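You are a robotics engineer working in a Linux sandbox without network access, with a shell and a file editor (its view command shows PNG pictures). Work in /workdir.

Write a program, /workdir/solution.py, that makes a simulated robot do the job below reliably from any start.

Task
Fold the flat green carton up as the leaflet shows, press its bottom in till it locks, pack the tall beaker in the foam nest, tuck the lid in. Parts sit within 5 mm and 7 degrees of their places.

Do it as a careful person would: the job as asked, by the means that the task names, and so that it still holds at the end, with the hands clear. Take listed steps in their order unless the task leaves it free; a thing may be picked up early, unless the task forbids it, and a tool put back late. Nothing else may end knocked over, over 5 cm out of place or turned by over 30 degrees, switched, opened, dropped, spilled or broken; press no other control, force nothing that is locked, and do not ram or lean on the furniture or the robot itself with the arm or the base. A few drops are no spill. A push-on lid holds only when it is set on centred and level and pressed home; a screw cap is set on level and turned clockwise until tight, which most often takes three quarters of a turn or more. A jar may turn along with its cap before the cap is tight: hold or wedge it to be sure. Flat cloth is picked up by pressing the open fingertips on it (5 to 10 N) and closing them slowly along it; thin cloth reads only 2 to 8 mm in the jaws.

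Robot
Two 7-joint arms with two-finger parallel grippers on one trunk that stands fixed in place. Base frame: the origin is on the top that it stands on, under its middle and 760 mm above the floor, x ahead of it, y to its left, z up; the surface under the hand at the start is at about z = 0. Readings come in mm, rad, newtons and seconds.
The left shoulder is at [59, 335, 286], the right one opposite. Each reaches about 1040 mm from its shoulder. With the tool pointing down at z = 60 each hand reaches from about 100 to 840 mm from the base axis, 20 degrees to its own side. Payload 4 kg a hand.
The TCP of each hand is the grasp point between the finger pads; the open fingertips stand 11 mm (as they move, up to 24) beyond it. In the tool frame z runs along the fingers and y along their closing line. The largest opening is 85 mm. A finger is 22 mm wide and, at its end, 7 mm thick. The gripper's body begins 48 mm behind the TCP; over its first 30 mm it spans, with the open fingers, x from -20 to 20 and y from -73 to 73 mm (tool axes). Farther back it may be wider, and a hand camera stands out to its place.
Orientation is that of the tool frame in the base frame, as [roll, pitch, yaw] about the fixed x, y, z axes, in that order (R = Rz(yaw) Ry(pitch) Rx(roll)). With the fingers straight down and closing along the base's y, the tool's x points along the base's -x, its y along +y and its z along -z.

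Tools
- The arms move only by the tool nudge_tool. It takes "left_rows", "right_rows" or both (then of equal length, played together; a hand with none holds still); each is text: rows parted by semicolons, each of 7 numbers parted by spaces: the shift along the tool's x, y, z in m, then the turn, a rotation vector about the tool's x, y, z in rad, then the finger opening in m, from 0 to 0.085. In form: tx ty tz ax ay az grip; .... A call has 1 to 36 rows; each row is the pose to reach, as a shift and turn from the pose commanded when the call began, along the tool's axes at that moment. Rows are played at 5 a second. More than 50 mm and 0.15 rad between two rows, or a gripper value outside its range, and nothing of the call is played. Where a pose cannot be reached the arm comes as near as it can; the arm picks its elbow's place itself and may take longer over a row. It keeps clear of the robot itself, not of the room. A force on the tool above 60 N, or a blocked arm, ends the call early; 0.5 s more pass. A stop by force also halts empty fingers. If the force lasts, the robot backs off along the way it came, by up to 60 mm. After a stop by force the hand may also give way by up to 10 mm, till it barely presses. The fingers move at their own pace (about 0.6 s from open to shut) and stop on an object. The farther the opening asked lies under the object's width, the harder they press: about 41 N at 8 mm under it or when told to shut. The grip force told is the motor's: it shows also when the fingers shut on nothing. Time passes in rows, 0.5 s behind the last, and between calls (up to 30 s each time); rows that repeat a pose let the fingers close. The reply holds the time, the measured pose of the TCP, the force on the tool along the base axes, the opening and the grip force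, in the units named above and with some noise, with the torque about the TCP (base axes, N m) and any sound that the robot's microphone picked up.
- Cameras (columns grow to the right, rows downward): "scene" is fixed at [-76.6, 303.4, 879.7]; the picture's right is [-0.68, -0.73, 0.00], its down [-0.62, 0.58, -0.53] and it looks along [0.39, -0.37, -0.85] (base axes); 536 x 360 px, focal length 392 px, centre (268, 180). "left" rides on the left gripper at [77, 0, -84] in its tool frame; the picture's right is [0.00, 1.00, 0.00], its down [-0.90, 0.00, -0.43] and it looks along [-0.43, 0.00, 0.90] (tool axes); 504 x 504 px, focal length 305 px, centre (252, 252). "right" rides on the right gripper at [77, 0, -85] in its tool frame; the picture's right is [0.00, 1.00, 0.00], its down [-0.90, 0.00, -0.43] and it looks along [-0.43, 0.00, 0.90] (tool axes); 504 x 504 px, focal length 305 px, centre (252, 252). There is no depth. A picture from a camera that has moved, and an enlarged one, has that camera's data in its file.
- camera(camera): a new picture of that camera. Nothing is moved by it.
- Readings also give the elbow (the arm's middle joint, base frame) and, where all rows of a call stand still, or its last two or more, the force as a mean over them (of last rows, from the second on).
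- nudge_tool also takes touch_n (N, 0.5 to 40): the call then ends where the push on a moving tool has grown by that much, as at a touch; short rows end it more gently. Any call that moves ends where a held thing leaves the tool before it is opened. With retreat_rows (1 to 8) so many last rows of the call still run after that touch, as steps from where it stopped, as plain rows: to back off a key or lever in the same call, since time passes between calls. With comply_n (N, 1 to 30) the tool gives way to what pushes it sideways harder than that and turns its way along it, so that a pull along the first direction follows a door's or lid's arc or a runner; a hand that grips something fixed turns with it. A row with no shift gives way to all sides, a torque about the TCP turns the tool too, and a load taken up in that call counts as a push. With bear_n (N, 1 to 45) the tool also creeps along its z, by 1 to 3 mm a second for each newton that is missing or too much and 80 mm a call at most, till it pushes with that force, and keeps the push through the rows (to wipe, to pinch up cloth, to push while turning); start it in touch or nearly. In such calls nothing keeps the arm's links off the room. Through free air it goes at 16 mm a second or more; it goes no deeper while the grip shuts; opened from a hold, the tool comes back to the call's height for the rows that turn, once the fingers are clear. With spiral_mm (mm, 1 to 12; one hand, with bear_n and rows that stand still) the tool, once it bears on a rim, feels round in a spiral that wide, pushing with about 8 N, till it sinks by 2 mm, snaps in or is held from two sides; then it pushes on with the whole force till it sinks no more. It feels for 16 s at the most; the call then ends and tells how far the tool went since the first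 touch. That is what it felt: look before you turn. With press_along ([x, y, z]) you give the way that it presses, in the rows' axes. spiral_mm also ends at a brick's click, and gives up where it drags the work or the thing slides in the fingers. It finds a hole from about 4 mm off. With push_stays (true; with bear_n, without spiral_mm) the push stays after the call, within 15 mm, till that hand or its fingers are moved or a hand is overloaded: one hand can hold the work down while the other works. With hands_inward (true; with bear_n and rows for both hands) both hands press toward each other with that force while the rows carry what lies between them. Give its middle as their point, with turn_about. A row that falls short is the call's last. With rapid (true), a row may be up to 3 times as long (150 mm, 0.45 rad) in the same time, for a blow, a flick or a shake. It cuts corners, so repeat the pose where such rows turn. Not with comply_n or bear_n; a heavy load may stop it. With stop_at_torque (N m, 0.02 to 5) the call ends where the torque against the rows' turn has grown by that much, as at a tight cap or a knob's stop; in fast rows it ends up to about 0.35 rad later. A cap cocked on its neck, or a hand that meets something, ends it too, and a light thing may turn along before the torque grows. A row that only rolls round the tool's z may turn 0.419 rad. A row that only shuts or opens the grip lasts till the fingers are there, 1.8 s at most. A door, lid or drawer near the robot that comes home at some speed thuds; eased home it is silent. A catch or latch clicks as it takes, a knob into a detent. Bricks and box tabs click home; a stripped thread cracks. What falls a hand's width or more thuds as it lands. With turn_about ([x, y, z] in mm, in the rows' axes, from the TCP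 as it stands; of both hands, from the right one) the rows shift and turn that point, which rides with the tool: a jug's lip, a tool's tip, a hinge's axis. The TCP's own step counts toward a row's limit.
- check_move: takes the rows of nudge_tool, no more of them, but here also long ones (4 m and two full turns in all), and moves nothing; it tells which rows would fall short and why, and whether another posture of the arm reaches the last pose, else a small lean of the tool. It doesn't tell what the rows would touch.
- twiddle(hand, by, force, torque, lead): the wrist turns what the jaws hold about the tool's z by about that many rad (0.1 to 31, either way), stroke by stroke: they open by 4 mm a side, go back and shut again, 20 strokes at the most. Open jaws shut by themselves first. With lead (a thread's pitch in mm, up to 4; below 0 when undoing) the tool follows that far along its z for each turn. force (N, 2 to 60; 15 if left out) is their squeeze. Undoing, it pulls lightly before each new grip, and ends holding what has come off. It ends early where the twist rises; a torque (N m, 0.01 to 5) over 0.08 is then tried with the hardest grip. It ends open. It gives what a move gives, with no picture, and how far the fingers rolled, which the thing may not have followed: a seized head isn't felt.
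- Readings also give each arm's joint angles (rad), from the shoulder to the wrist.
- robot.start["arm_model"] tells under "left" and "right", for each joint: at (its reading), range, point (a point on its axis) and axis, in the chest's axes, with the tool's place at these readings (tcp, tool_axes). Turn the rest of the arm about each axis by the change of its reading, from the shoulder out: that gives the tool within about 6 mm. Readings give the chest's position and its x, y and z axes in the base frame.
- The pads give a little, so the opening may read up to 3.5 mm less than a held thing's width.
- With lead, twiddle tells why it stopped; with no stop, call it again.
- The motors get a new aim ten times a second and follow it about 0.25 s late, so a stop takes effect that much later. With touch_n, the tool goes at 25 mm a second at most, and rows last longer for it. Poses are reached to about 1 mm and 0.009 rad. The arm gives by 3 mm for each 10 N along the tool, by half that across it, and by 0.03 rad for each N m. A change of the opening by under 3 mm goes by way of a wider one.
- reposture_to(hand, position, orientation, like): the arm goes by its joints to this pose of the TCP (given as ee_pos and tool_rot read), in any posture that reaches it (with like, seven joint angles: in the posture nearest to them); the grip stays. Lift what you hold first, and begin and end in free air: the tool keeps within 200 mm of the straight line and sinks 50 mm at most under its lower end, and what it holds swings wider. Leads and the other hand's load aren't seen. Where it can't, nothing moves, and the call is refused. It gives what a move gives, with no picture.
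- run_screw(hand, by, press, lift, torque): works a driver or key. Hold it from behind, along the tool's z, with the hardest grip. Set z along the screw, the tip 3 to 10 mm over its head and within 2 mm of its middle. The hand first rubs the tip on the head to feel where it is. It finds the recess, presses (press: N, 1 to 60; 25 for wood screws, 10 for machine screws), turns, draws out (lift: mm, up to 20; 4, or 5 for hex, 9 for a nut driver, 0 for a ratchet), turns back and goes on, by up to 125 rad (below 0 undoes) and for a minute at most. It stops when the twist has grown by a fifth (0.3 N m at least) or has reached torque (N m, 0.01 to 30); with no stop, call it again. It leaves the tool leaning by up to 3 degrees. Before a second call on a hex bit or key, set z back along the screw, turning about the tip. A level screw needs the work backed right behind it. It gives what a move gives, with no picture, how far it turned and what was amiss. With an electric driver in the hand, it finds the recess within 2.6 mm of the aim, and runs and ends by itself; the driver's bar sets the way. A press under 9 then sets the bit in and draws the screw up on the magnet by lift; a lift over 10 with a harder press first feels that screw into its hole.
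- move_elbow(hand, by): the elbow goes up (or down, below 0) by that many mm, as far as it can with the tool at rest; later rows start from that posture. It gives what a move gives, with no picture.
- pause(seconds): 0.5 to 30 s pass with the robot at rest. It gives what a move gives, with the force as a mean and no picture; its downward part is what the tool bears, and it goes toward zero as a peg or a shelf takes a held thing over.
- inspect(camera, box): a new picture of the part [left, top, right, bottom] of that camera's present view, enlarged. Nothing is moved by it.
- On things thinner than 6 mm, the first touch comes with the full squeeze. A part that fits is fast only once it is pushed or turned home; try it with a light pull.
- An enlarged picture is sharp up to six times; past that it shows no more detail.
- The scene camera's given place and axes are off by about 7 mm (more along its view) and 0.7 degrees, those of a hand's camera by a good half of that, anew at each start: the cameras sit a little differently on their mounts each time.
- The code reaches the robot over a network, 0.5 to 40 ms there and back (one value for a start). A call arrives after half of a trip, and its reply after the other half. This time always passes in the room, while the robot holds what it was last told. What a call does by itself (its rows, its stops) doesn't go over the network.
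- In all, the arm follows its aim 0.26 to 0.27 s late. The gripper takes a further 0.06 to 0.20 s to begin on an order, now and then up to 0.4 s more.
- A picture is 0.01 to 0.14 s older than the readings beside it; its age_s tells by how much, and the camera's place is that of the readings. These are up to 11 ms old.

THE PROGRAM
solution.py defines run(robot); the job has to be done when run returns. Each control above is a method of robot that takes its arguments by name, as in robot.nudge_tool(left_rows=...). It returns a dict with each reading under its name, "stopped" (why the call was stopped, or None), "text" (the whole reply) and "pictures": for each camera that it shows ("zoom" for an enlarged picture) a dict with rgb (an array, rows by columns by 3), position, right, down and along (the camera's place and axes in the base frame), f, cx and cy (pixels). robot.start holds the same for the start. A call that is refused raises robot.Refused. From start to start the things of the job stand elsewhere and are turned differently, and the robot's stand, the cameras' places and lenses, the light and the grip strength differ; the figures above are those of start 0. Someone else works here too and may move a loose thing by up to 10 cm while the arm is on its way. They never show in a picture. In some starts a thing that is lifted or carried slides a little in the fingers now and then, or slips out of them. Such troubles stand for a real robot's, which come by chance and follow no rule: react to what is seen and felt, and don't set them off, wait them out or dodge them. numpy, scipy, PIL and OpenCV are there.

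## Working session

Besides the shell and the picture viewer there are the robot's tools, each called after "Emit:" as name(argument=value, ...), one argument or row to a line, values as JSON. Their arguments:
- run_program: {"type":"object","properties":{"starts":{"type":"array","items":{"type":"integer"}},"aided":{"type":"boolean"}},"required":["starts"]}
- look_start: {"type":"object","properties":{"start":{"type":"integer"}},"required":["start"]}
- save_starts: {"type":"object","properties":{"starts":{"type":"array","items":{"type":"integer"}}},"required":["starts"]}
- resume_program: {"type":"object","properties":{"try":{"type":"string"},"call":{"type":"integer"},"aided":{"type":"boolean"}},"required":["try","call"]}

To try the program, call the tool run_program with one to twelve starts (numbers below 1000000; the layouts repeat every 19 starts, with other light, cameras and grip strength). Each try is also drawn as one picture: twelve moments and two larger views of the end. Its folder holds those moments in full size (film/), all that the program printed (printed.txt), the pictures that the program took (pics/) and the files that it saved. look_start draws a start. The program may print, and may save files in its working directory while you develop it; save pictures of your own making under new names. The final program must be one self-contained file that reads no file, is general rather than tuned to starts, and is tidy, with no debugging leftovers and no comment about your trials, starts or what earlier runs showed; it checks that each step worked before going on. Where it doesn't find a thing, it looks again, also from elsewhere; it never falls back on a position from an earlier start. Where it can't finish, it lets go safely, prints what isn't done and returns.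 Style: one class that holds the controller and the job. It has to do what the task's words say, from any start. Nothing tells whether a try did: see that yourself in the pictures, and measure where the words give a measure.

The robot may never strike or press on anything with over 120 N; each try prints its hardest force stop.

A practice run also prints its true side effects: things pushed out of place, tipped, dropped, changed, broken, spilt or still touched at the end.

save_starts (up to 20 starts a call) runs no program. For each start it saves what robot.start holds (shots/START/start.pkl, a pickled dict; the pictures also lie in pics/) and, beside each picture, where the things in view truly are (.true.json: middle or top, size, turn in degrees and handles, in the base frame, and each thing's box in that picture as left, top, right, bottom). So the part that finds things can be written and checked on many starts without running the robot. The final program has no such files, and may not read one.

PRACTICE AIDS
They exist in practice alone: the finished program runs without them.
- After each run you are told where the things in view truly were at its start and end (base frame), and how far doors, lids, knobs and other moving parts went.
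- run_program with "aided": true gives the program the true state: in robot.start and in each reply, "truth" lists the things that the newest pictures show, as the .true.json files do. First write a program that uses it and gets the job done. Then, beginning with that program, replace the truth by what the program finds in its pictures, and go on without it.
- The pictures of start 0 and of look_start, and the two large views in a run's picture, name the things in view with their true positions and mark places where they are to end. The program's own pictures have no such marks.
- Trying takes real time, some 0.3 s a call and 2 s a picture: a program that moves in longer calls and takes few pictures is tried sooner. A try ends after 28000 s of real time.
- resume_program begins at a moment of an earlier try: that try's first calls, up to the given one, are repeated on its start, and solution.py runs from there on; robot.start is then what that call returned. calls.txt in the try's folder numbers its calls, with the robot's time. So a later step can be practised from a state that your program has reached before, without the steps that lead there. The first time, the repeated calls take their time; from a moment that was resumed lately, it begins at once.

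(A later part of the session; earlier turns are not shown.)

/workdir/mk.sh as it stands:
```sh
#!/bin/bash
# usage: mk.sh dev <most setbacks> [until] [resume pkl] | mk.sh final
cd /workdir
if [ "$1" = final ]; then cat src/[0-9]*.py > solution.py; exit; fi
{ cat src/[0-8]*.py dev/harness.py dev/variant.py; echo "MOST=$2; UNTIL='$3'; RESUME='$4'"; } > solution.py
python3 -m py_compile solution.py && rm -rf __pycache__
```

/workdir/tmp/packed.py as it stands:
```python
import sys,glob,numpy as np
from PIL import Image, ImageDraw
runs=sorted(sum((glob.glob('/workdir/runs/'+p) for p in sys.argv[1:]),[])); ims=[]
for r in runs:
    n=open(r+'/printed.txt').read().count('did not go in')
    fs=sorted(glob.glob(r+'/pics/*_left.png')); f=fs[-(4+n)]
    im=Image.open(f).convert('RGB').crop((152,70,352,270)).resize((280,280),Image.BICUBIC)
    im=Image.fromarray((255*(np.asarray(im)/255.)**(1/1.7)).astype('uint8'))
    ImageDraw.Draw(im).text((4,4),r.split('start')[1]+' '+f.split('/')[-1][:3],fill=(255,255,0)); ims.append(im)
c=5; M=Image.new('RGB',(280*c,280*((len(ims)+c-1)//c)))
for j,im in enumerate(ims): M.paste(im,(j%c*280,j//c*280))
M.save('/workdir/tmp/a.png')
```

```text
insert nest: the left hand was stopped: a row fell short

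start 8033: the program ran to its end; ended at 412 s after 224 calls; force stops 0; side effects: none; picture: runs/083_start8033/film.png
truly, at the start (base frame, mm): green beaker carton middle [378.0, 250.0, 0.0], turned 179.0 degrees; foam nest middle [275.0, -30.0, 32.0], turned -90.0 degrees; tall beaker middle [372.0, 25.0, 54.0], turned 92.0 degrees; tuck flap middle [607.0, 263.0, 235.0], turned to 63.0 degrees (shut 90.0, open 0.0); front wall middle [611.0, 263.0, 178.0], turned to 89.9 degrees (shut 0.0, open 90.0); tuck flap middle [620.0, 385.0, 133.0], turned to 86.0 degrees (shut 90.0, open 0.0); lid middle [660.0, 263.0, 242.0], turned to 87.2 degrees (shut 90.0, open -15.0); other side wall middle [662.0, 317.0, 180.0], turned to 89.9 degrees (shut 0.0, open 90.0); tuck flap middle [613.0, 267.0, 111.0], turned to 58.0 degrees (shut 90.0, open 0.0); tuck flap middle [618.0, 501.0, 141.0], turned to 87.0 degrees (shut 90.0, open 0.0); tuck flap middle [622.0, 29.0, 270.0], turned to 78.0 degrees (shut 90.0, open 0.0); lid middle [670.0, 383.0, 131.0], turned to 76.5 degrees (shut 90.0, open -15.0); first dust flap middle [665.0, 349.0, 121.0], turned to 84.5 degrees (shut 90.0, open 0.0); notched bottom flap middle [641.0, 263.0, 122.0], turned to 89.9 degrees (shut 90.0, open 0.0); second dust flap middle [664.0, 301.0, 119.0], turned to 89.9 degrees (shut 90.0, open 0.0); front wall middle [619.0, 385.0, 58.0], turned to 90.0 degrees (shut 0.0, open 90.0)
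truly, at the end (base frame, mm): green beaker carton middle [381.0, 159.0, 60.0], turned 175.0 degrees; green beaker carton lid middle [385.0, 208.0, 120.0], turned to 90.1 degrees (shut 90.0, open 0.0); green beaker carton first dust flap middle [351.0, 215.0, 119.0], turned to 90.0 degrees (shut 90.0, open 0.0); green beaker carton tuck flap middle [390.0, 257.0, 110.0], turned to 89.4 degrees (shut 90.0, open 0.0); green beaker carton front wall middle [389.0, 258.0, 58.0], turned to 89.3 degrees (shut 90.0, open 4.0); front wall middle [611.0, 263.0, 178.0], turned to 89.9 degrees (shut 0.0, open 90.0); green beaker carton side wall middle [330.0, 214.0, 59.0], turned to 89.3 degrees (shut 90.0, open 4.0); front wall middle [616.0, 146.0, 178.0], turned to 89.9 degrees (shut 0.0, open 90.0); tuck flap middle [613.0, 267.0, 111.0], turned to 58.0 degrees (shut 90.0, open 0.0); other side wall middle [666.0, 201.0, 179.0], turned to 89.9 degrees (shut 0.0, open 90.0); green beaker carton notched bottom flap middle [386.0, 229.0, 3.0], turned to 89.8 degrees (shut 90.0, open 0.0); tuck flap middle [612.0, 152.0, 111.0], turned to 58.0 degrees (shut 90.0, open 0.0); tuck flap middle [622.0, 29.0, 270.0], turned to 78.0 degrees (shut 90.0, open 0.0); tuck flap middle [620.0, 385.0, 133.0], turned to 86.0 degrees (shut 90.0, open 0.0); notched bottom flap middle [646.0, 146.0, 122.0], turned to 89.9 degrees (shut 90.0, open 0.0); front wall middle [618.0, 29.0, 178.0], turned to 90.0 degrees (shut 0.0, open 90.0)
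truly, parts that move: tuck flap turns from 90 (shut) to 0 (open) degrees: 63 at the start, 63 to 63 on the way, 63 at the end; front wall turns from 0 (shut) to 90 (open) degrees: 89.9 at the start, 89.9 to 89.9 on the way, 89.9 at the end; tuck flap turns from 90 (shut) to 0 (open) degrees: 86 at the start, 86 to 86 on the way, 86 at the end; lid turns from 90 (shut) to -15 (open) degrees: 87.2 at the start, 87.2 to 87.2 on the way, 87.2 at the end; other side wall turns from 0 (shut) to 90 (open) degrees: 89.9 at the start, 89.9 to 89.9 on the way, 89.9 at the end; tuck flap turns from 90 (shut) to 0 (open) degrees: 58 at the start, 58 to 58 on the way, 58 at the end; tuck flap turns from 90 (shut) to 0 (open) degrees: 87 at the start, 87 to 87 on the way, 87 at the end; tuck flap turns from 90 (shut) to 0 (open) degrees: 78 at the start, 78 to 78 on the way, 78 at the end

start 8034: the program ran to its end; ended at 422 s after 229 calls; force stops 0; side effects: none; picture: runs/083_start8034/film.png
truly, at the start (base frame, mm): foam nest middle [202.0, -112.0, 32.0], turned 101.0 degrees; tall beaker middle [303.0, -68.0, 54.0], turned -70.0 degrees; front wall middle [568.0, -71.0, 178.0], turned to 90.0 degrees (shut 0.0, open 90.0); tuck flap middle [568.0, 401.0, 141.0], turned to 87.0 degrees (shut 90.0, open 0.0); side wall middle [617.0, -126.0, 179.0], turned to 90.0 degrees (shut 0.0, open 90.0); lid middle [622.0, -72.0, 259.0], turned to 67.0 degrees (shut 90.0, open -15.0); tuck flap middle [562.0, -65.0, 111.0], turned to 58.0 degrees (shut 90.0, open 0.0); tuck flap middle [570.0, 285.0, 133.0], turned to 86.0 degrees (shut 90.0, open 0.0); second dust flap middle [608.0, 197.0, 239.0], turned to 88.5 degrees (shut 90.0, open 0.0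); lid middle [618.0, 399.0, 135.0], turned to 72.0 degrees (shut 90.0, open -15.0); first dust flap middle [611.0, 365.0, 121.0], turned to 82.0 degrees (shut 90.0, open 0.0); notched bottom flap middle [598.0, -71.0, 123.0], turned to 89.8 degrees (shut 90.0, open 0.0); white foam pad middle [723.0, 392.0, 296.0], turned -90.0 degrees; tuck flap middle [557.0, 163.0, 235.0], turned to 63.0 degrees (shut 90.0, open 0.0); other side wall middle [611.0, 218.0, 180.0], turned to 89.9 degrees (shut 0.0, open 90.0); second dust flap middle [616.0, 318.0, 121.0], turned to 84.5 degrees (shut 90.0, open 0.0)
truly, at the end (base frame, mm): green beaker carton middle [383.0, 157.0, 60.0], turned 173.0 degrees; tuck flap middle [557.0, 163.0, 235.0], turned to 63.0 degrees (shut 90.0, open 0.0); green beaker carton lid middle [389.0, 206.0, 120.0], turned to 90.1 degrees (shut 90.0, open 0.0); green beaker carton first dust flap middle [355.0, 214.0, 119.0], turned to 90.0 degrees (shut 90.0, open 0.0); green beaker carton tuck flap middle [395.0, 255.0, 110.0], turned to 89.4 degrees (shut 90.0, open 0.0); front wall middle [561.0, 163.0, 178.0], turned to 89.9 degrees (shut 0.0, open 90.0); lid middle [610.0, 163.0, 242.0], turned to 87.2 degrees (shut 90.0, open -15.0); tuck flap middle [570.0, 285.0, 133.0], turned to 86.0 degrees (shut 90.0, open 0.0); other side wall middle [611.0, 218.0, 180.0], turned to 89.9 degrees (shut 0.0, open 90.0); green beaker carton front wall middle [393.0, 256.0, 58.0], turned to 89.3 degrees (shut 90.0, open 4.0); tuck flap middle [570.0, 46.0, 267.0], turned to 87.0 degrees (shut 90.0, open 0.0); green beaker carton side wall middle [334.0, 213.0, 59.0], turned to 89.3 degrees (shut 90.0, open 4.0); tuck flap middle [563.0, 168.0, 111.0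], turned to 58.0 degrees (shut 90.0, open 0.0); second dust flap middle [613.0, 81.0, 242.0], turned to 80.0 degrees (shut 90.0, open 0.0); notched bottom flap middle [591.0, 164.0, 122.0], turned to 89.9 degrees (shut 90.0, open 0.0); tuck flap middle [568.0, 401.0, 141.0], turned to 87.0 degrees (shut 90.0, open 0.0)
truly, parts that move: front wall turns from 0 (shut) to 90 (open) degrees: 90 at the start, 89.9 to 90 on the way, 89.9 at the end; tuck flap turns from 90 (shut) to 0 (open) degrees: 87 at the start, 87 to 87 on the way, 87 at the end; side wall turns from 0 (shut) to 90 (open) degrees: 90 at the start, 89.9 to 90 on the way, 89.9 at the end; lid turns from 90 (shut) to -15 (open) degrees: 67 at the start, 67 to 67 on the way, 67 at the end; tuck flap turns from 90 (shut) to 0 (open) degrees: 58 at the start, 58 to 58 on the way, 58 at the end; tuck flap turns from 90 (shut) to 0 (open) degrees: 86 at the start, 86 to 86 on the way, 86 at the end; second dust flap turns from 90 (shut) to 0 (open) degrees: 88.5 at the start, 88.5 to 88.5 on the way, 88.5 at the end; lid turns from 90 (shut) to -15 (open) degrees: 72 at the start, 72 to 72 on the way, 72 at the end

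start 8035: the program ran to its end; ended at 416 s after 226 calls; force stops 0; side effects: none; picture: runs/083_start8035/film.png
truly, at the start (base frame, mm): green beaker carton middle [349.0, 408.0, 0.0], turned -175.0 degrees; foam nest middle [220.0, 149.0, 32.0], turned 174.0 degrees; tall beaker middle [319.0, 87.0, 54.0], turned 69.0 degrees; tuck flap middle [569.0, 651.0, 141.0], turned to 87.0 degrees (shut 90.0, open 0.0); tuck flap middle [570.0, 535.0, 133.0], turned to 86.0 degrees (shut 90.0, open 0.0); tuck flap middle [557.0, 413.0, 235.0], turned to 63.0 degrees (shut 90.0, open 0.0); tuck flap middle [572.0, 179.0, 270.0], turned to 78.0 degrees (shut 90.0, open 0.0); lid middle [618.0, 649.0, 135.0], turned to 72.0 degrees (shut 90.0, open -15.0); first dust flap middle [611.0, 615.0, 121.0], turned to 82.0 degrees (shut 90.0, open 0.0); other side wall middle [612.0, 467.0, 180.0], turned to 89.9 degrees (shut 0.0, open 90.0); second dust flap middle [616.0, 568.0, 121.0], turned to 84.5 degrees (shut 90.0, open 0.0); front wall middle [561.0, 413.0, 178.0], turned to 89.9 degrees (shut 0.0, open 90.0); lid middle [620.0, 533.0, 131.0], turned to 76.5 degrees (shut 90.0, open -15.0); lid middle [611.0, 413.0, 242.0], turned to 87.2 degrees (shut 90.0, open -15.0); first dust flap middle [615.0, 144.0, 242.0], turned to 80.0 degrees (shut 90.0, open 0.0); second dust flap middle [614.0, 684.0, 121.0], turned to 82.0 degrees (shut 90.0, open 0.0)
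truly, at the end (base frame, mm): green beaker carton middle [339.0, 217.0, 60.0], turned 175.0 degrees; green beaker carton lid middle [344.0, 266.0, 120.0], turned to 90.1 degrees (shut 90.0, open 0.0); green beaker carton first dust flap middle [309.0, 273.0, 119.0], turned to 90.0 degrees (shut 90.0, open 0.0); green beaker carton tuck flap middle [348.0, 315.0, 110.0], turned to 89.4 degrees (shut 90.0, open 0.0); tuck flap middle [570.0, 296.0, 267.0], turned to 87.0 degrees (shut 90.0, open 0.0); tuck flap middle [557.0, 413.0, 235.0], turned to 63.0 degrees (shut 90.0, open 0.0); tuck flap middle [572.0, 179.0, 270.0], turned to 78.0 degrees (shut 90.0, open 0.0); front wall middle [566.0, 296.0, 178.0], turned to 89.9 degrees (shut 0.0, open 90.0); green beaker carton front wall middle [347.0, 316.0, 58.0], turned to 89.3 degrees (shut 90.0, open 4.0); green beaker carton side wall middle [289.0, 271.0, 59.0], turned to 89.3 degrees (shut 90.0, open 4.0); second dust flap middle [613.0, 331.0, 242.0], turned to 80.0 degrees (shut 90.0, open 0.0); front wall middle [561.0, 413.0, 178.0], turned to 89.9 degrees (shut 0.0, open 90.0); lid middle [619.0, 296.0, 258.0], turned to 68.5 degrees (shut 90.0, open -15.0); first dust flap middle [613.0, 261.0, 242.0], turned to 80.0 degrees (shut 90.0, open 0.0); front wall middle [568.0, 179.0, 178.0], turned to 90.0 degrees (shut 0.0, open 90.0); lid middle [611.0, 413.0, 242.0], turned to 87.2 degrees (shut 90.0, open -15.0)
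truly, parts that move: tuck flap turns from 90 (shut) to 0 (open) degrees: 87 at the start, 87 to 87 on the way, 87 at the end; tuck flap turns from 90 (shut) to 0 (open) degrees: 86 at the start, 86 to 86 on the way, 86 at the end; tuck flap turns from 90 (shut) to 0 (open) degrees: 63 at the start, 63 to 63 on the way, 63 at the end; tuck flap turns from 90 (shut) to 0 (open) degrees: 78 at the start, 78 to 78 on the way, 78 at the end; lid turns from 90 (shut) to -15 (open) degrees: 72 at the start, 72 to 72 on the way, 72 at the end; first dust flap turns from 90 (shut) to 0 (open) degrees: 82 at the start, 82 to 82 on the way, 82 at the end; other side wall turns from 0 (shut) to 90 (open) degrees: 89.9 at the start, 89.9 to 90 on the way, 89.9 at the end; second dust flap turns from 90 (shut) to 0 (open) degrees: 84.5 at the start, 84.5 to 84.5 on the way, 84.5 at the end

start 8036: the program ran to its end; ended at 466 s after 254 calls; force stops 0; side effects: none; picture: runs/083_start8036/film.png
truly, at the start (base frame, mm): green beaker carton middle [424.0, 188.0, 0.0], turned 6.0 degrees; foam nest middle [211.0, -56.0, 32.0], turned 115.0 degrees; tall beaker middle [467.0, -102.0, 46.0], turned -108.0 degrees; tuck flap middle [607.0, 213.0, 235.0], turned to 63.0 degrees (shut 90.0, open 0.0); front wall middle [611.0, 213.0, 178.0], turned to 89.9 degrees (shut 0.0, open 90.0); lid middle [660.0, 213.0, 242.0], turned to 87.2 degrees (shut 90.0, open -15.0); other side wall middle [662.0, 267.0, 180.0], turned to 89.9 degrees (shut 0.0, open 90.0); tuck flap middle [613.0, 217.0, 111.0], turned to 58.0 degrees (shut 90.0, open 0.0); tuck flap middle [620.0, 335.0, 133.0], turned to 86.0 degrees (shut 90.0, open 0.0); tuck flap middle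 [620.0, 96.0, 267.0], turned to 87.0 degrees (shut 90.0, open 0.0); notched bottom flap middle [641.0, 213.0, 122.0], turned to 89.9 degrees (shut 90.0, open 0.0); side wall middle [660.0, 158.0, 179.0], turned to 89.9 degrees (shut 0.0, open 90.0); second dust flap middle [663.0, 131.0, 242.0], turned to 80.0 degrees (shut 90.0, open 0.0); front wall middle [616.0, 96.0, 178.0], turned to 89.9 degrees (shut 0.0, open 90.0); tuck flap middle [622.0, -21.0, 270.0], turned to 78.0 degrees (shut 90.0, open 0.0); other side wall middle [666.0, 151.0, 179.0], turned to 89.9 degrees (shut 0.0, open 90.0)
truly, at the end (base frame, mm): green beaker carton middle [384.0, 153.0, 60.0], turned 176.0 degrees; green beaker carton lid middle [387.0, 202.0, 120.0], turned to 90.1 degrees (shut 90.0, open 0.0); green beaker carton first dust flap middle [352.0, 208.0, 119.0], turned to 90.0 degrees (shut 90.0, open 0.0); green beaker carton tuck flap middle [390.0, 251.0, 110.0], turned to 89.4 degrees (shut 90.0, open 0.0); green beaker carton front wall middle [389.0, 252.0, 58.0], turned to 89.3 degrees (shut 90.0, open 4.0); front wall middle [611.0, 213.0, 178.0], turned to 89.9 degrees (shut 0.0, open 90.0); green beaker carton side wall middle [332.0, 206.0, 59.0], turned to 89.3 degrees (shut 90.0, open 4.0); front wall middle [616.0, 96.0, 178.0], turned to 89.9 degrees (shut 0.0, open 90.0); tuck flap middle [613.0, 217.0, 111.0], turned to 58.0 degrees (shut 90.0, open 0.0); tuck flap middle [620.0, 335.0, 133.0], turned to 86.0 degrees (shut 90.0, open 0.0); green beaker carton notched bottom flap middle [387.0, 223.0, 3.0], turned to 89.8 degrees (shut 90.0, open 0.0); notched bottom flap middle [641.0, 213.0, 122.0], turned to 89.9 degrees (shut 90.0, open 0.0); other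 side wall middle [666.0, 151.0, 179.0], turned to 89.9 degrees (shut 0.0, open 90.0); tuck flap middle [612.0, 102.0, 111.0], turned to 58.0 degrees (shut 90.0, open 0.0); front wall middle [617.0, 217.0, 58.0], turned to 90.0 degrees (shut 0.0, open 90.0); lid middle [670.0, 333.0, 131.0], turned to 76.5 degrees (shut 90.0, open -15.0)
truly, parts that move: tuck flap turns from 90 (shut) to 0 (open) degrees: 63 at the start, 63 to 63 on the way, 63 at the end; front wall turns from 0 (shut) to 90 (open) degrees: 89.9 at the start, 89.9 to 89.9 on the way, 89.9 at the end; lid turns from 90 (shut) to -15 (open) degrees: 87.2 at the start, 2.4 to 87.2 on the way, 76.5 at the end; other side wall turns from 0 (shut) to 90 (open) degrees: 89.9 at the start, 89.9 to 89.9 on the way, 89.9 at the end; tuck flap turns from 90 (shut) to 0 (open) degrees: 58 at the start, 58 to 58 on the way, 58 at the end; tuck flap turns from 90 (shut) to 0 (open) degrees: 86 at the start, 86 to 86 on the way, 86 at the end; tuck flap turns from 90 (shut) to 0 (open) degrees: 87 at the start, 87 to 87 on the way, 87 at the end; notched bottom flap turns from 90 (shut) to 0 (open) degrees: 89.9 at the start, 89.8 to 89.9 on the way, 89.9 at the end

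start 8037: the program ran to its end; ended at 411 s after 224 calls; force stops 0; side effects: none; picture: runs/083_start8037/film.png
truly, at the start (base frame, mm): green beaker carton middle [248.0, 69.0, 0.0], turned 44.0 degrees; foam nest middle [198.0, -93.0, 32.0], turned -68.0 degrees; tall beaker middle [344.0, -71.0, 54.0], turned -138.0 degrees; tuck flap middle [557.0, 163.0, 235.0], turned to 63.0 degrees (shut 90.0, open 0.0); front wall middle [561.0, 163.0, 178.0], turned to 89.9 degrees (shut 0.0, open 90.0); tuck flap middle [572.0, -71.0, 270.0], turned to 78.0 degrees (shut 90.0, open 0.0); tuck flap middle [570.0, 46.0, 267.0], turned to 87.0 degrees (shut 90.0, open 0.0); lid middle [610.0, 163.0, 242.0], turned to 87.2 degrees (shut 90.0, open -15.0); first dust flap middle [615.0, -106.0, 242.0], turned to 80.0 degrees (shut 90.0, open 0.0); second dust flap middle [613.0, 81.0, 242.0], turned to 80.0 degrees (shut 90.0, open 0.0); front wall middle [568.0, -71.0, 178.0], turned to 90.0 degrees (shut 0.0, open 90.0); front wall middle [566.0, 46.0, 178.0], turned to 89.9 degrees (shut 0.0, open 90.0); other side wall middle [611.0, 218.0, 180.0], turned to 89.9 degrees (shut 0.0, open 90.0); lid middle [622.0, -72.0, 259.0], turned to 67.0 degrees (shut 90.0, open -15.0); tuck flap middle [563.0, 168.0, 111.0], turned to 58.0 degrees (shut 90.0, open 0.0); other side wall middle [616.0, 101.0, 179.0], turned to 89.9 degrees (shut 0.0, open 90.0)
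truly, at the end (base frame, mm): tuck flap middle [557.0, 163.0, 235.0], turned to 63.0 degrees (shut 90.0, open 0.0); green beaker carton lid middle [387.0, 202.0, 120.0], turned to 90.1 degrees (shut 90.0, open 0.0); green beaker carton first dust flap middle [353.0, 208.0, 119.0], turned to 90.0 degrees (shut 90.0, open 0.0); green beaker carton tuck flap middle [391.0, 251.0, 110.0], turned to 89.4 degrees (shut 90.0, open 0.0); front wall middle [561.0, 163.0, 178.0], turned to 89.9 degrees (shut 0.0, open 90.0); lid middle [610.0, 163.0, 242.0], turned to 87.2 degrees (shut 90.0, open -15.0); green beaker carton front wall middle [390.0, 252.0, 58.0], turned to 89.3 degrees (shut 90.0, open 4.0); tuck flap middle [570.0, 285.0, 133.0], turned to 86.0 degrees (shut 90.0, open 0.0); other side wall middle [611.0, 218.0, 180.0], turned to 89.9 degrees (shut 0.0, open 90.0); tuck flap middle [570.0, 46.0, 267.0], turned to 87.0 degrees (shut 90.0, open 0.0); tuck flap middle [563.0, 168.0, 111.0], turned to 58.0 degrees (shut 90.0, open 0.0); second dust flap middle [613.0, 81.0, 242.0], turned to 80.0 degrees (shut 90.0, open 0.0); notched bottom flap middle [591.0, 164.0, 122.0], turned to 89.9 degrees (shut 90.0, open 0.0); front wall middle [566.0, 46.0, 178.0], turned to 89.9 degrees (shut 0.0, open 90.0); lid middle [620.0, 283.0, 131.0], turned to 76.5 degrees (shut 90.0, open -15.0); other side wall middle [616.0, 101.0, 179.0], turned to 89.9 degrees (shut 0.0, open 90.0)
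truly, parts that move: tuck flap turns from 90 (shut) to 0 (open) degrees: 63 at the start, 63 to 63 on the way, 63 at the end; front wall turns from 0 (shut) to 90 (open) degrees: 89.9 at the start, 89.9 to 89.9 on the way, 89.9 at the end; tuck flap turns from 90 (shut) to 0 (open) degrees: 78 at the start, 78 to 78 on the way, 78 at the end; tuck flap turns from 90 (shut) to 0 (open) degrees: 87 at the start, 87 to 87 on the way, 87 at the end; lid turns from 90 (shut) to -15 (open) degrees: 87.2 at the start, 87.2 to 87.2 on the way, 87.2 at the end; first dust flap turns from 90 (shut) to 0 (open) degrees: 80 at the start, 80 to 88.5 on the way, 80 at the end; second dust flap turns from 90 (shut) to 0 (open) degrees: 80 at the start, 80 to 84.5 on the way, 80 at the end; front wall turns from 0 (shut) to 90 (open) degrees: 90 at the start, 90 to 90 on the way, 90 at the end

start 8038: the program ran to its end; ended at 415 s after 233 calls; force stops 0; side effects: none; picture: runs/083_start8038/film.png
truly, at the start (base frame, mm): green beaker carton middle [335.0, 315.0, 0.0], turned -149.0 degrees; foam nest middle [159.0, 25.0, 32.0], turned -32.0 degrees; tall beaker middle [333.0, -46.0, 54.0], turned 85.0 degrees; tuck flap middle [568.0, 501.0, 141.0], turned to 87.0 degrees (shut 90.0, open 0.0); lid middle [618.0, 499.0, 135.0], turned to 72.0 degrees (shut 90.0, open -15.0); second dust flap middle [614.0, 534.0, 121.0], turned to 82.0 degrees (shut 90.0, open 0.0); tuck flap middle [572.0, 29.0, 270.0], turned to 78.0 degrees (shut 90.0, open 0.0); first dust flap middle [611.0, 465.0, 121.0], turned to 82.0 degrees (shut 90.0, open 0.0); front wall middle [568.0, 29.0, 178.0], turned to 90.0 degrees (shut 0.0, open 90.0); tuck flap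 middle [570.0, 385.0, 133.0], turned to 86.0 degrees (shut 90.0, open 0.0); second dust flap middle [616.0, 418.0, 121.0], turned to 84.5 degrees (shut 90.0, open 0.0); front wall middle [566.0, 501.0, 58.0], turned to 90.0 degrees (shut 0.0, open 90.0); white foam pad middle [723.0, 491.0, 296.0], turned -90.0 degrees; white foam pad middle [726.0, 490.0, 257.0], turned -90.0 degrees; tuck flap middle [570.0, 146.0, 267.0], turned to 87.0 degrees (shut 90.0, open 0.0); white foam pad middle [731.0, 582.0, 257.0], turned -90.0 degrees
truly, at the end (base frame, mm): tuck flap middle [557.0, 263.0, 235.0], turned to 63.0 degrees (shut 90.0, open 0.0); green beaker carton lid middle [387.0, 204.0, 120.0], turned to 90.1 degrees (shut 90.0, open 0.0); tuck flap middle [570.0, 146.0, 267.0], turned to 87.0 degrees (shut 90.0, open 0.0); green beaker carton first dust flap middle [352.0, 211.0, 119.0], turned to 90.0 degrees (shut 90.0, open 0.0); green beaker carton tuck flap middle [391.0, 253.0, 110.0], turned to 89.4 degrees (shut 90.0, open 0.0); front wall middle [561.0, 263.0, 178.0], turned to 89.9 degrees (shut 0.0, open 90.0); lid middle [610.0, 263.0, 242.0], turned to 87.2 degrees (shut 90.0, open -15.0); front wall middle [566.0, 146.0, 178.0], turned to 89.9 degrees (shut 0.0, open 90.0); lid middle [619.0, 146.0, 258.0], turned to 68.5 degrees (shut 90.0, open -15.0); side wall middle [610.0, 208.0, 179.0], turned to 89.9 degrees (shut 0.0, open 90.0); green beaker carton front wall middle [390.0, 254.0, 58.0], turned to 89.3 degrees (shut 90.0, open 4.0); first dust flap middle [613.0, 111.0, 242.0], turned to 80.0 degrees (shut 90.0, open 0.0); other side wall middle [616.0, 201.0, 179.0], turned to 89.9 degrees (shut 0.0, open 90.0); green beaker carton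 other side wall middle [441.0, 199.0, 59.0], turned to 89.3 degrees (shut 90.0, open 4.0); tuck flap middle [563.0, 267.0, 111.0], turned to 58.0 degrees (shut 90.0, open 0.0); tuck flap middle [572.0, 29.0, 270.0], turned to 78.0 degrees (shut 90.0, open 0.0)
truly, parts that move: tuck flap turns from 90 (shut) to 0 (open) degrees: 87 at the start, 87 to 87 on the way, 87 at the end; lid turns from 90 (shut) to -15 (open) degrees: 72 at the start, 2.4 to 87.2 on the way, 87.2 at the end; second dust flap turns from 90 (shut) to 0 (open) degrees: 82 at the start, 82 to 82 on the way, 82 at the end; tuck flap turns from 90 (shut) to 0 (open) degrees: 78 at the start, 78 to 78 on the way, 78 at the end; first dust flap turns from 90 (shut) to 0 (open) degrees: 82 at the start, 80 to 82 on the way, 80 at the end; front wall turns from 0 (shut) to 90 (open) degrees: 90 at the start, 90 to 90 on the way, 90 at the end; tuck flap turns from 90 (shut) to 0 (open) degrees: 86 at the start, 86 to 86 on the way, 86 at the end; second dust flap turns from 90 (shut) to 0 (open) degrees: 84.5 at the start, 84.5 to 84.5 on the way, 84.5 at the end

start 8039: the program ran to its end; ended at 418 s after 228 calls; force stops 0; side effects: none; picture: runs/083_start8039/film.png
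truly, at the start (base frame, mm): green beaker carton middle [291.0, 129.0, 0.0], turned 38.0 degrees; foam nest middle [257.0, -135.0, 32.0], turned 76.0 degrees; tall beaker middle [418.0, -169.0, 54.0], turned -132.0 degrees; tuck flap middle [607.0, 113.0, 235.0], turned to 63.0 degrees (shut 90.0, open 0.0); tuck flap middle [622.0, -121.0, 270.0], turned to 78.0 degrees (shut 90.0, open 0.0); front wall middle [611.0, 113.0, 178.0], turned to 89.9 degrees (shut 0.0, open 90.0); second dust flap middle [658.0, 147.0, 239.0], turned to 88.5 degrees (shut 90.0, open 0.0); lid middle [660.0, 113.0, 242.0], turned to 87.2 degrees (shut 90.0, open -15.0); front wall middle [618.0, -121.0, 178.0], turned to 90.0 degrees (shut 0.0, open 90.0); tuck flap middle [620.0, -4.0, 267.0], turned to 87.0 degrees (shut 90.0, open 0.0); first dust flap middle [664.0, -156.0, 242.0], turned to 80.0 degrees (shut 90.0, open 0.0); other side wall middle [661.0, 167.0, 180.0], turned to 89.9 degrees (shut 0.0, open 90.0); tuck flap middle [620.0, 235.0, 133.0], turned to 86.0 degrees (shut 90.0, open 0.0); beaker board middle [358.0, -180.0, 4.0], turned -91.0 degrees; second dust flap middle [663.0, 31.0, 242.0], turned to 80.0 degrees (shut 90.0, open 0.0); side wall middle [667.0, -176.0, 179.0], turned to 90.0 degrees (shut 0.0, open 90.0)
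truly, at the end (base frame, mm): green beaker carton lid middle [387.0, 166.0, 120.0], turned to 90.1 degrees (shut 90.0, open 0.0); green beaker carton first dust flap middle [352.0, 173.0, 119.0], turned to 90.0 degrees (shut 90.0, open 0.0); green beaker carton tuck flap middle [392.0, 215.0, 110.0], turned to 89.4 degrees (shut 90.0, open 0.0); tuck flap middle [607.0, 113.0, 235.0], turned to 63.0 degrees (shut 90.0, open 0.0); green beaker carton front wall middle [391.0, 216.0, 58.0], turned to 89.3 degrees (shut 90.0, open 4.0); green beaker carton side wall middle [332.0, 172.0, 59.0], turned to 89.3 degrees (shut 90.0, open 4.0); green beaker carton other side wall middle [440.0, 160.0, 59.0], turned to 89.3 degrees (shut 90.0, open 4.0); front wall middle [611.0, 113.0, 178.0], turned to 89.9 degrees (shut 0.0, open 90.0); lid middle [660.0, 113.0, 242.0], turned to 87.2 degrees (shut 90.0, open -15.0); tuck flap middle [620.0, 235.0, 133.0], turned to 86.0 degrees (shut 90.0, open 0.0); other side wall middle [661.0, 167.0, 180.0], turned to 89.9 degrees (shut 0.0, open 90.0); tuck flap middle [620.0, -4.0, 267.0], turned to 87.0 degrees (shut 90.0, open 0.0); green beaker carton notched bottom flap middle [388.0, 186.0, 3.0], turned to 89.8 degrees (shut 90.0, open 0.0); tuck flap middle [613.0, 117.0, 111.0], turned to 58.0 degrees (shut 90.0, open 0.0); second dust flap middle [663.0, 31.0, 242.0], turned to 80.0 degrees (shut 90.0, open 0.0); notched bottom flap middle [641.0, 113.0, 122.0], turned to 89.9 degrees (shut 90.0, open 0.0)
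truly, parts that move: tuck flap turns from 90 (shut) to 0 (open) degrees: 63 at the start, 63 to 63 on the way, 63 at the end; tuck flap turns from 90 (shut) to 0 (open) degrees: 78 at the start, 78 to 78 on the way, 78 at the end; front wall turns from 0 (shut) to 90 (open) degrees: 89.9 at the start, 89.9 to 89.9 on the way, 89.9 at the end; second dust flap turns from 90 (shut) to 0 (open) degrees: 88.5 at the start, 88.5 to 88.5 on the way, 88.5 at the end; lid turns from 90 (shut) to -15 (open) degrees: 87.2 at the start, 2.4 to 87.2 on the way, 87.2 at the end; front wall turns from 0 (shut) to 90 (open) degrees: 90 at the start, 90 to 90 on the way, 90 at the end; tuck flap turns from 90 (shut) to 0 (open) degrees: 87 at the start, 87 to 87 on the way, 87 at the end; first dust flap turns from 90 (shut) to 0 (open) degrees: 80 at the start, 80 to 88.5 on the way, 80 at the end

start 8040: the program ran to its end; ended at 462 s after 249 calls; force stops 0; side effects: none; picture: runs/083_start8040/film.png
truly, at the start (base frame, mm): green beaker carton middle [271.0, 124.0, 0.0], turned 34.0 degrees; foam nest middle [241.0, -90.0, 32.0], turned -18.0 degrees; tall beaker middle [478.0, -95.0, 50.0], turned 85.0 degrees; tuck flap middle [607.0, 213.0, 235.0], turned to 63.0 degrees (shut 90.0, open 0.0); front wall middle [611.0, 213.0, 178.0], turned to 89.9 degrees (shut 0.0, open 90.0); tuck flap middle [620.0, 96.0, 267.0], turned to 87.0 degrees (shut 90.0, open 0.0); lid middle [660.0, 213.0, 242.0], turned to 87.2 degrees (shut 90.0, open -15.0); front wall middle [616.0, 96.0, 178.0], turned to 89.9 degrees (shut 0.0, open 90.0); tuck flap middle [613.0, 217.0, 111.0], turned to 58.0 degrees (shut 90.0, open 0.0); other side wall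 middle [666.0, 151.0, 179.0], turned to 89.9 degrees (shut 0.0, open 90.0); notched bottom flap middle [641.0, 213.0, 122.0], turned to 89.9 degrees (shut 90.0, open 0.0); other side wall middle [662.0, 267.0, 180.0], turned to 89.9 degrees (shut 0.0, open 90.0); tuck flap middle [612.0, 102.0, 111.0], turned to 58.0 degrees (shut 90.0, open 0.0); lid middle [669.0, 96.0, 258.0], turned to 68.5 degrees (shut 90.0, open -15.0); lid middle [667.0, 217.0, 120.0], turned to 90.1 degrees (shut 90.0, open -15.0); tuck flap middle [620.0, 335.0, 133.0], turned to 86.0 degrees (shut 90.0, open 0.0)
truly, at the end (base frame, mm): green beaker carton lid middle [375.0, 206.0, 120.0], turned to 90.1 degrees (shut 90.0, open 0.0); green beaker carton first dust flap middle [340.0, 212.0, 119.0], turned to 90.0 degrees (shut 90.0, open 0.0); green beaker carton tuck flap middle [379.0, 255.0, 110.0], turned to 89.4 degrees (shut 90.0, open 0.0); green beaker carton front wall middle [378.0, 256.0, 58.0], turned to 89.3 degrees (shut 90.0, open 4.0); front wall middle [611.0, 213.0, 178.0], turned to 89.9 degrees (shut 0.0, open 90.0); front wall middle [616.0, 96.0, 178.0], turned to 89.9 degrees (shut 0.0, open 90.0); tuck flap middle [613.0, 217.0, 111.0], turned to 58.0 degrees (shut 90.0, open 0.0); tuck flap middle [620.0, 335.0, 133.0], turned to 86.0 degrees (shut 90.0, open 0.0); green beaker carton notched bottom flap middle [375.0, 226.0, 3.0], turned to 89.8 degrees (shut 90.0, open 0.0); other side wall middle [666.0, 151.0, 179.0], turned to 89.9 degrees (shut 0.0, open 90.0); tuck flap middle [612.0, 102.0, 111.0], turned to 58.0 degrees (shut 90.0, open 0.0); second hooked bottom flap middle [323.0, 453.0, 38.0], turned to 3.6 degrees (shut 90.0, open 0.0); front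 wall middle [617.0, 217.0, 58.0], turned to 90.0 degrees (shut 0.0, open 90.0); lid middle [670.0, 333.0, 131.0], turned to 76.5 degrees (shut 90.0, open -15.0); gift carton blank middle [400.0, 475.0, 38.0], turned -90.0 degrees; second hooked bottom flap middle [309.0, 457.0, 31.0], turned to 2.5 degrees (shut 90.0, open 0.0)
truly, parts that move: tuck flap turns from 90 (shut) to 0 (open) degrees: 63 at the start, 63 to 63 on the way, 63 at the end; front wall turns from 0 (shut) to 90 (open) degrees: 89.9 at the start, 89.9 to 89.9 on the way, 89.9 at the end; tuck flap turns from 90 (shut) to 0 (open) degrees: 87 at the start, 87 to 87 on the way, 87 at the end; lid turns from 90 (shut) to -15 (open) degrees: 87.2 at the start, 87.2 to 87.2 on the way, 87.2 at the end; front wall turns from 0 (shut) to 90 (open) degrees: 89.9 at the start, 89.9 to 89.9 on the way, 89.9 at the end; tuck flap turns from 90 (shut) to 0 (open) degrees: 58 at the start, 58 to 58 on the way, 58 at the end; other side wall turns from 0 (shut) to 90 (open) degrees: 89.9 at the start, 89.9 to 89.9 on the way, 89.9 at the end; notched bottom flap turns from 90 (shut) to 0 (open) degrees: 89.9 at the start, 89.8 to 89.9 on the way, 89.9 at the end

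start 8041: the program ran to its end; ended at 456 s after 249 calls; force stops 0; side effects: none; picture: runs/083_start8041/film.png
truly, at the start (base frame, mm): green beaker carton middle [346.0, 154.0, 0.0], turned -166.0 degrees; foam nest middle [189.0, -110.0, 32.0], turned 139.0 degrees; tall beaker middle [320.0, -261.0, 29.0], turned 2.0 degrees; tuck flap middle [557.0, 163.0, 235.0], turned to 63.0 degrees (shut 90.0, open 0.0); tuck flap middle [572.0, -71.0, 270.0], turned to 78.0 degrees (shut 90.0, open 0.0); front wall middle [561.0, 163.0, 178.0], turned to 89.9 degrees (shut 0.0, open 90.0); front wall middle [568.0, -71.0, 178.0], turned to 90.0 degrees (shut 0.0, open 90.0); lid middle [610.0, 163.0, 242.0], turned to 87.2 degrees (shut 90.0, open -15.0); first dust flap middle [615.0, -106.0, 242.0], turned to 80.0 degrees (shut 90.0, open 0.0); front wall middle [566.0, 46.0, 178.0], turned to 89.9 degrees (shut 0.0, open 90.0); second dust flap middle [613.0, 81.0, 242.0], turned to 80.0 degrees (shut 90.0, open 0.0); lid middle [622.0, -72.0, 259.0], turned to 67.0 degrees (shut 90.0, open -15.0); side wall middle [617.0, -126.0, 179.0], turned to 90.0 degrees (shut 0.0, open 90.0); side wall middle [610.0, 108.0, 179.0], turned to 89.9 degrees (shut 0.0, open 90.0); tuck flap middle [563.0, 168.0, 111.0], turned to 58.0 degrees (shut 90.0, open 0.0); other side wall middle [611.0, 218.0, 180.0], turned to 89.9 degrees (shut 0.0, open 90.0)
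truly, at the end (base frame, mm): green beaker carton middle [379.0, 156.0, 60.0], turned 175.0 degrees; green beaker carton lid middle [384.0, 205.0, 120.0], turned to 90.1 degrees (shut 90.0, open 0.0); tuck flap middle [557.0, 163.0, 235.0], turned to 63.0 degrees (shut 90.0, open 0.0); green beaker carton first dust flap middle [349.0, 211.0, 119.0], turned to 90.0 degrees (shut 90.0, open 0.0); green beaker carton tuck flap middle [388.0, 254.0, 110.0], turned to 89.4 degrees (shut 90.0, open 0.0); front wall middle [561.0, 163.0, 178.0], turned to 89.9 degrees (shut 0.0, open 90.0); lid middle [610.0, 163.0, 242.0], turned to 87.2 degrees (shut 90.0, open -15.0); green beaker carton front wall middle [387.0, 255.0, 58.0], turned to 89.3 degrees (shut 90.0, open 4.0); tuck flap middle [570.0, 285.0, 133.0], turned to 86.0 degrees (shut 90.0, open 0.0); other side wall middle [611.0, 218.0, 180.0], turned to 89.9 degrees (shut 0.0, open 90.0); green beaker carton side wall middle [329.0, 210.0, 59.0], turned to 89.3 degrees (shut 90.0, open 4.0); tuck flap middle [570.0, 46.0, 267.0], turned to 87.0 degrees (shut 90.0, open 0.0); tuck flap middle [563.0, 168.0, 111.0], turned to 58.0 degrees (shut 90.0, open 0.0); second dust flap middle [613.0, 81.0, 242.0], turned to 80.0 degrees (shut 90.0, open 0.0); notched bottom flap middle [591.0, 164.0, 122.0], turned to 89.9 degrees (shut 90.0, open 0.0); tuck flap middle [568.0, 401.0, 141.0], turned to 87.0 degrees (shut 90.0, open 0.0)
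truly, parts that move: tuck flap turns from 90 (shut) to 0 (open) degrees: 63 at the start, 63 to 63 on the way, 63 at the end; tuck flap turns from 90 (shut) to 0 (open) degrees: 78 at the start, 78 to 78 on the way, 78 at the end; front wall turns from 0 (shut) to 90 (open) degrees: 89.9 at the start, 89.9 to 89.9 on the way, 89.9 at the end; front wall turns from 0 (shut) to 90 (open) degrees: 90 at the start, 90 to 90 on the way, 90 at the end; lid turns from 90 (shut) to -15 (open) degrees: 87.2 at the start, 87.2 to 87.2 on the way, 87.2 at the end; first dust flap turns from 90 (shut) to 0 (open) degrees: 80 at the start, 80 to 80 on the way, 80 at the end; front wall turns from 0 (shut) to 90 (open) degrees: 89.9 at the start, 89.9 to 89.9 on the way, 89.9 at the end; second dust flap turns from 90 (shut) to 0 (open) degrees: 80 at the start, 80 to 88.5 on the way, 80 at the end
```

```bash
cd /workdir && python tmp/packed.py '083_*' && ls tmp/a.png && wc -l solution.py
```

```text
tmp/a.png
1639 solution.py
```

View /workdir/tmp/a.png

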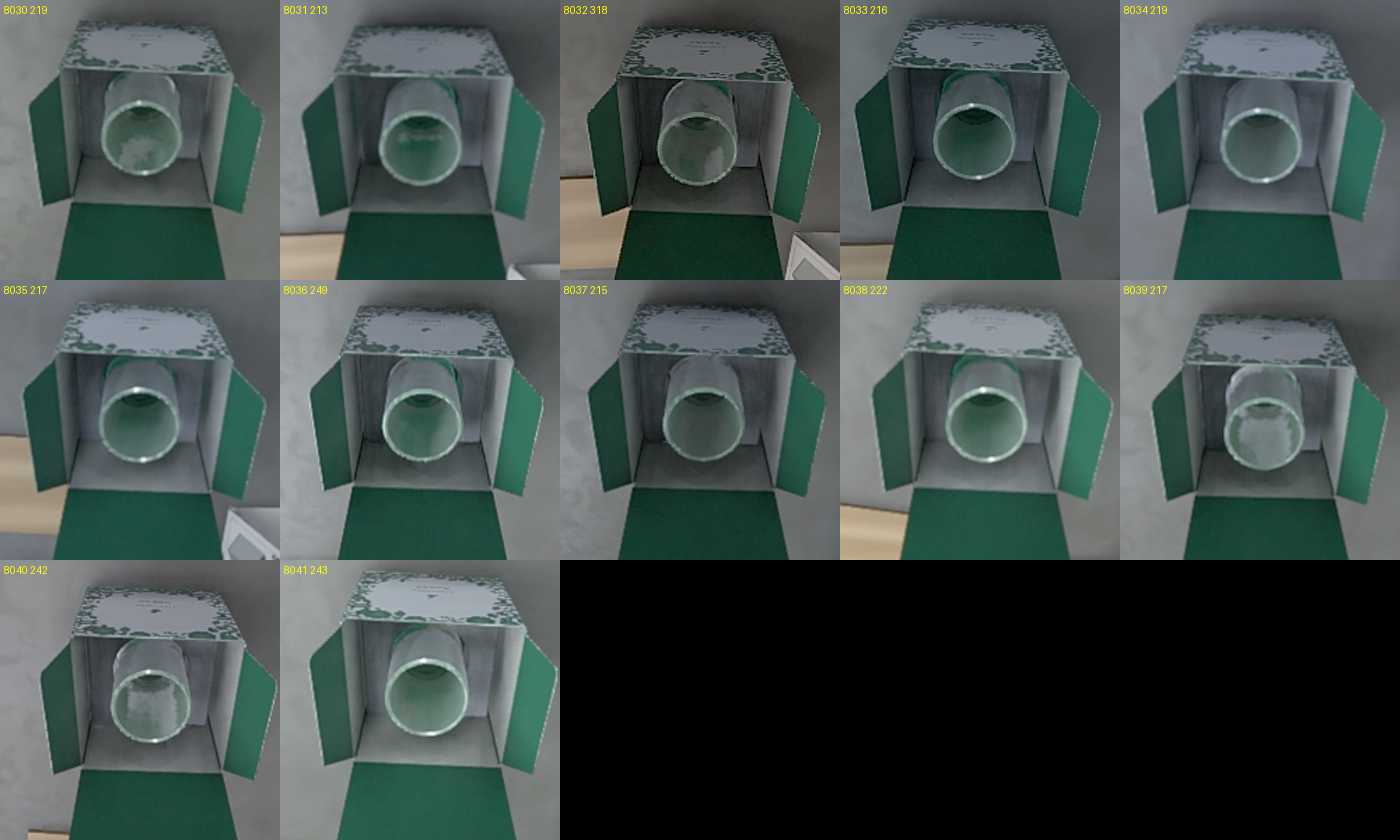

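```bash
cd /workdir && cat tmp/packed.py; ls -d */083_* 083_* 2>/dev/null; ls
```

```text
import sys,glob,numpy as np
from PIL import Image, ImageDraw
runs=sorted(sum((glob.glob('/workdir/runs/'+p) for p in sys.argv[1:]),[])); ims=[]
for r in runs:
    n=open(r+'/printed.txt').read().count('did not go in')
    fs=sorted(glob.glob(r+'/pics/*_left.png')); f=fs[-(4+n)]
    im=Image.open(f).convert('RGB').crop((152,70,352,270)).resize((280,280),Image.BICUBIC)
    im=Image.fromarray((255*(np.asarray(im)/255.)**(1/1.7)).astype('uint8'))
    ImageDraw.Draw(im).text((4,4),r.split('start')[1]+' '+f.split('/')[-1][:3],fill=(255,255,0)); ims.append(im)
c=5; M=Image.new('RGB',(280*c,280*((len(ims)+c-1)//c)))
for j,im in enumerate(ims): M.paste(im,(j%c*280,j//c*280))
M.save('/workdir/tmp/a.png')
runs/083_start8030
runs/083_start8031
runs/083_start8032
runs/083_start8033
runs/083_start8034
runs/083_start8035
runs/083_start8036
runs/083_start8037
runs/083_start8038
runs/083_start8039
runs/083_start8040
runs/083_start8041
dev
mk.sh
pics
runs
shots
solution.py
src
start0
tmp
```

```bash
cd /workdir && for d in runs/083_*; do echo "== $d: $(wc -l < $d/calls.txt) calls"; cat $d/printed.txt | cut -c1-220; done; ls runs/083_start8032
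```

```text
== runs/083_start8030: 229 calls
== runs/083_start8031: 222 calls
== runs/083_start8032: 321 calls
insert nest: the left hand was stopped: stopped in row 14 (left hand): the held thing left the tool; the commanded pose is now the measured one
pick nest: the fingers did not get the nest
insert nest: the left hand was stopped: a row fell short
== runs/083_start8033: 224 calls
== runs/083_start8034: 229 calls
== runs/083_start8035: 226 calls
== runs/083_start8036: 254 calls
== runs/083_start8037: 224 calls
== runs/083_start8038: 233 calls
== runs/083_start8039: 228 calls
== runs/083_start8040: 249 calls
== runs/083_start8041: 249 calls
calls.txt
film
film.png
pics
printed.txt
solution.py
```

```bash
cd /workdir && cp solution.py tmp/solution_checked.py && ./mk.sh final >/dev/null 2>&1; cmp solution.py tmp/solution_checked.py && echo same; grep -n "open(\|pickle\|truth\|np.load\|imread\|imwrite" solution.py; grep -n "^class \|^def \|^import\|^from" solution.py; grep -n "#" solution.py | cut -c1-160 | head -80
```

```text
same
7:import collections
8:import itertools
9:from types import SimpleNamespace
11:import cv2
12:import numpy as np
13:from scipy.optimize import least_squares
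14:from scipy.spatial import ConvexHull
15:from scipy.spatial.transform import Rotation
21:def sin(angle):
25:def cos(angle):
29:def unit(vectors):
34:def heading(vector):
38:def angle_between(a, b):
42:def shift(*offset):
48:def spin(vector):
55:def turn_of(pose):
60:def aimed(z, y):
69:def downward(yaw):
74:def placed(position, pose):
80:def inverse(pose):
84:def carried(pose, points):
88:def model(pose, angles=None):
93:def tip_reach(opening):
98:def project(view, points):
104:def rays(view, pixels):
109:def sample(image, pixels):
117:def inside(polygon, points):
124:def edge_normals(pixels, along, outward):
130:def find_edges(image, pixels, normals, reach):
146:def outline(*corners):
153:def mirrored(*corners):
175:class Packer:
1638:def run(robot):
210:    # ------------------------------------------------------------------ readings and rows
297:    # ------------------------------------------------------------------ planning
468:    # ------------------------------------------------------------------ pictures
627:    # ------------------------------------------------------------------ models and their fit to pictures
791:    # ------------------------------------------------------------------ what there is to see
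943:    # ------------------------------------------------------------------ the flat carton
1072:    # ------------------------------------------------------------------ the tube and its bottom
1237:    # ------------------------------------------------------------------ packing
1471:    # ------------------------------------------------------------------ the lid
1549:    # ------------------------------------------------------------------ the job
```

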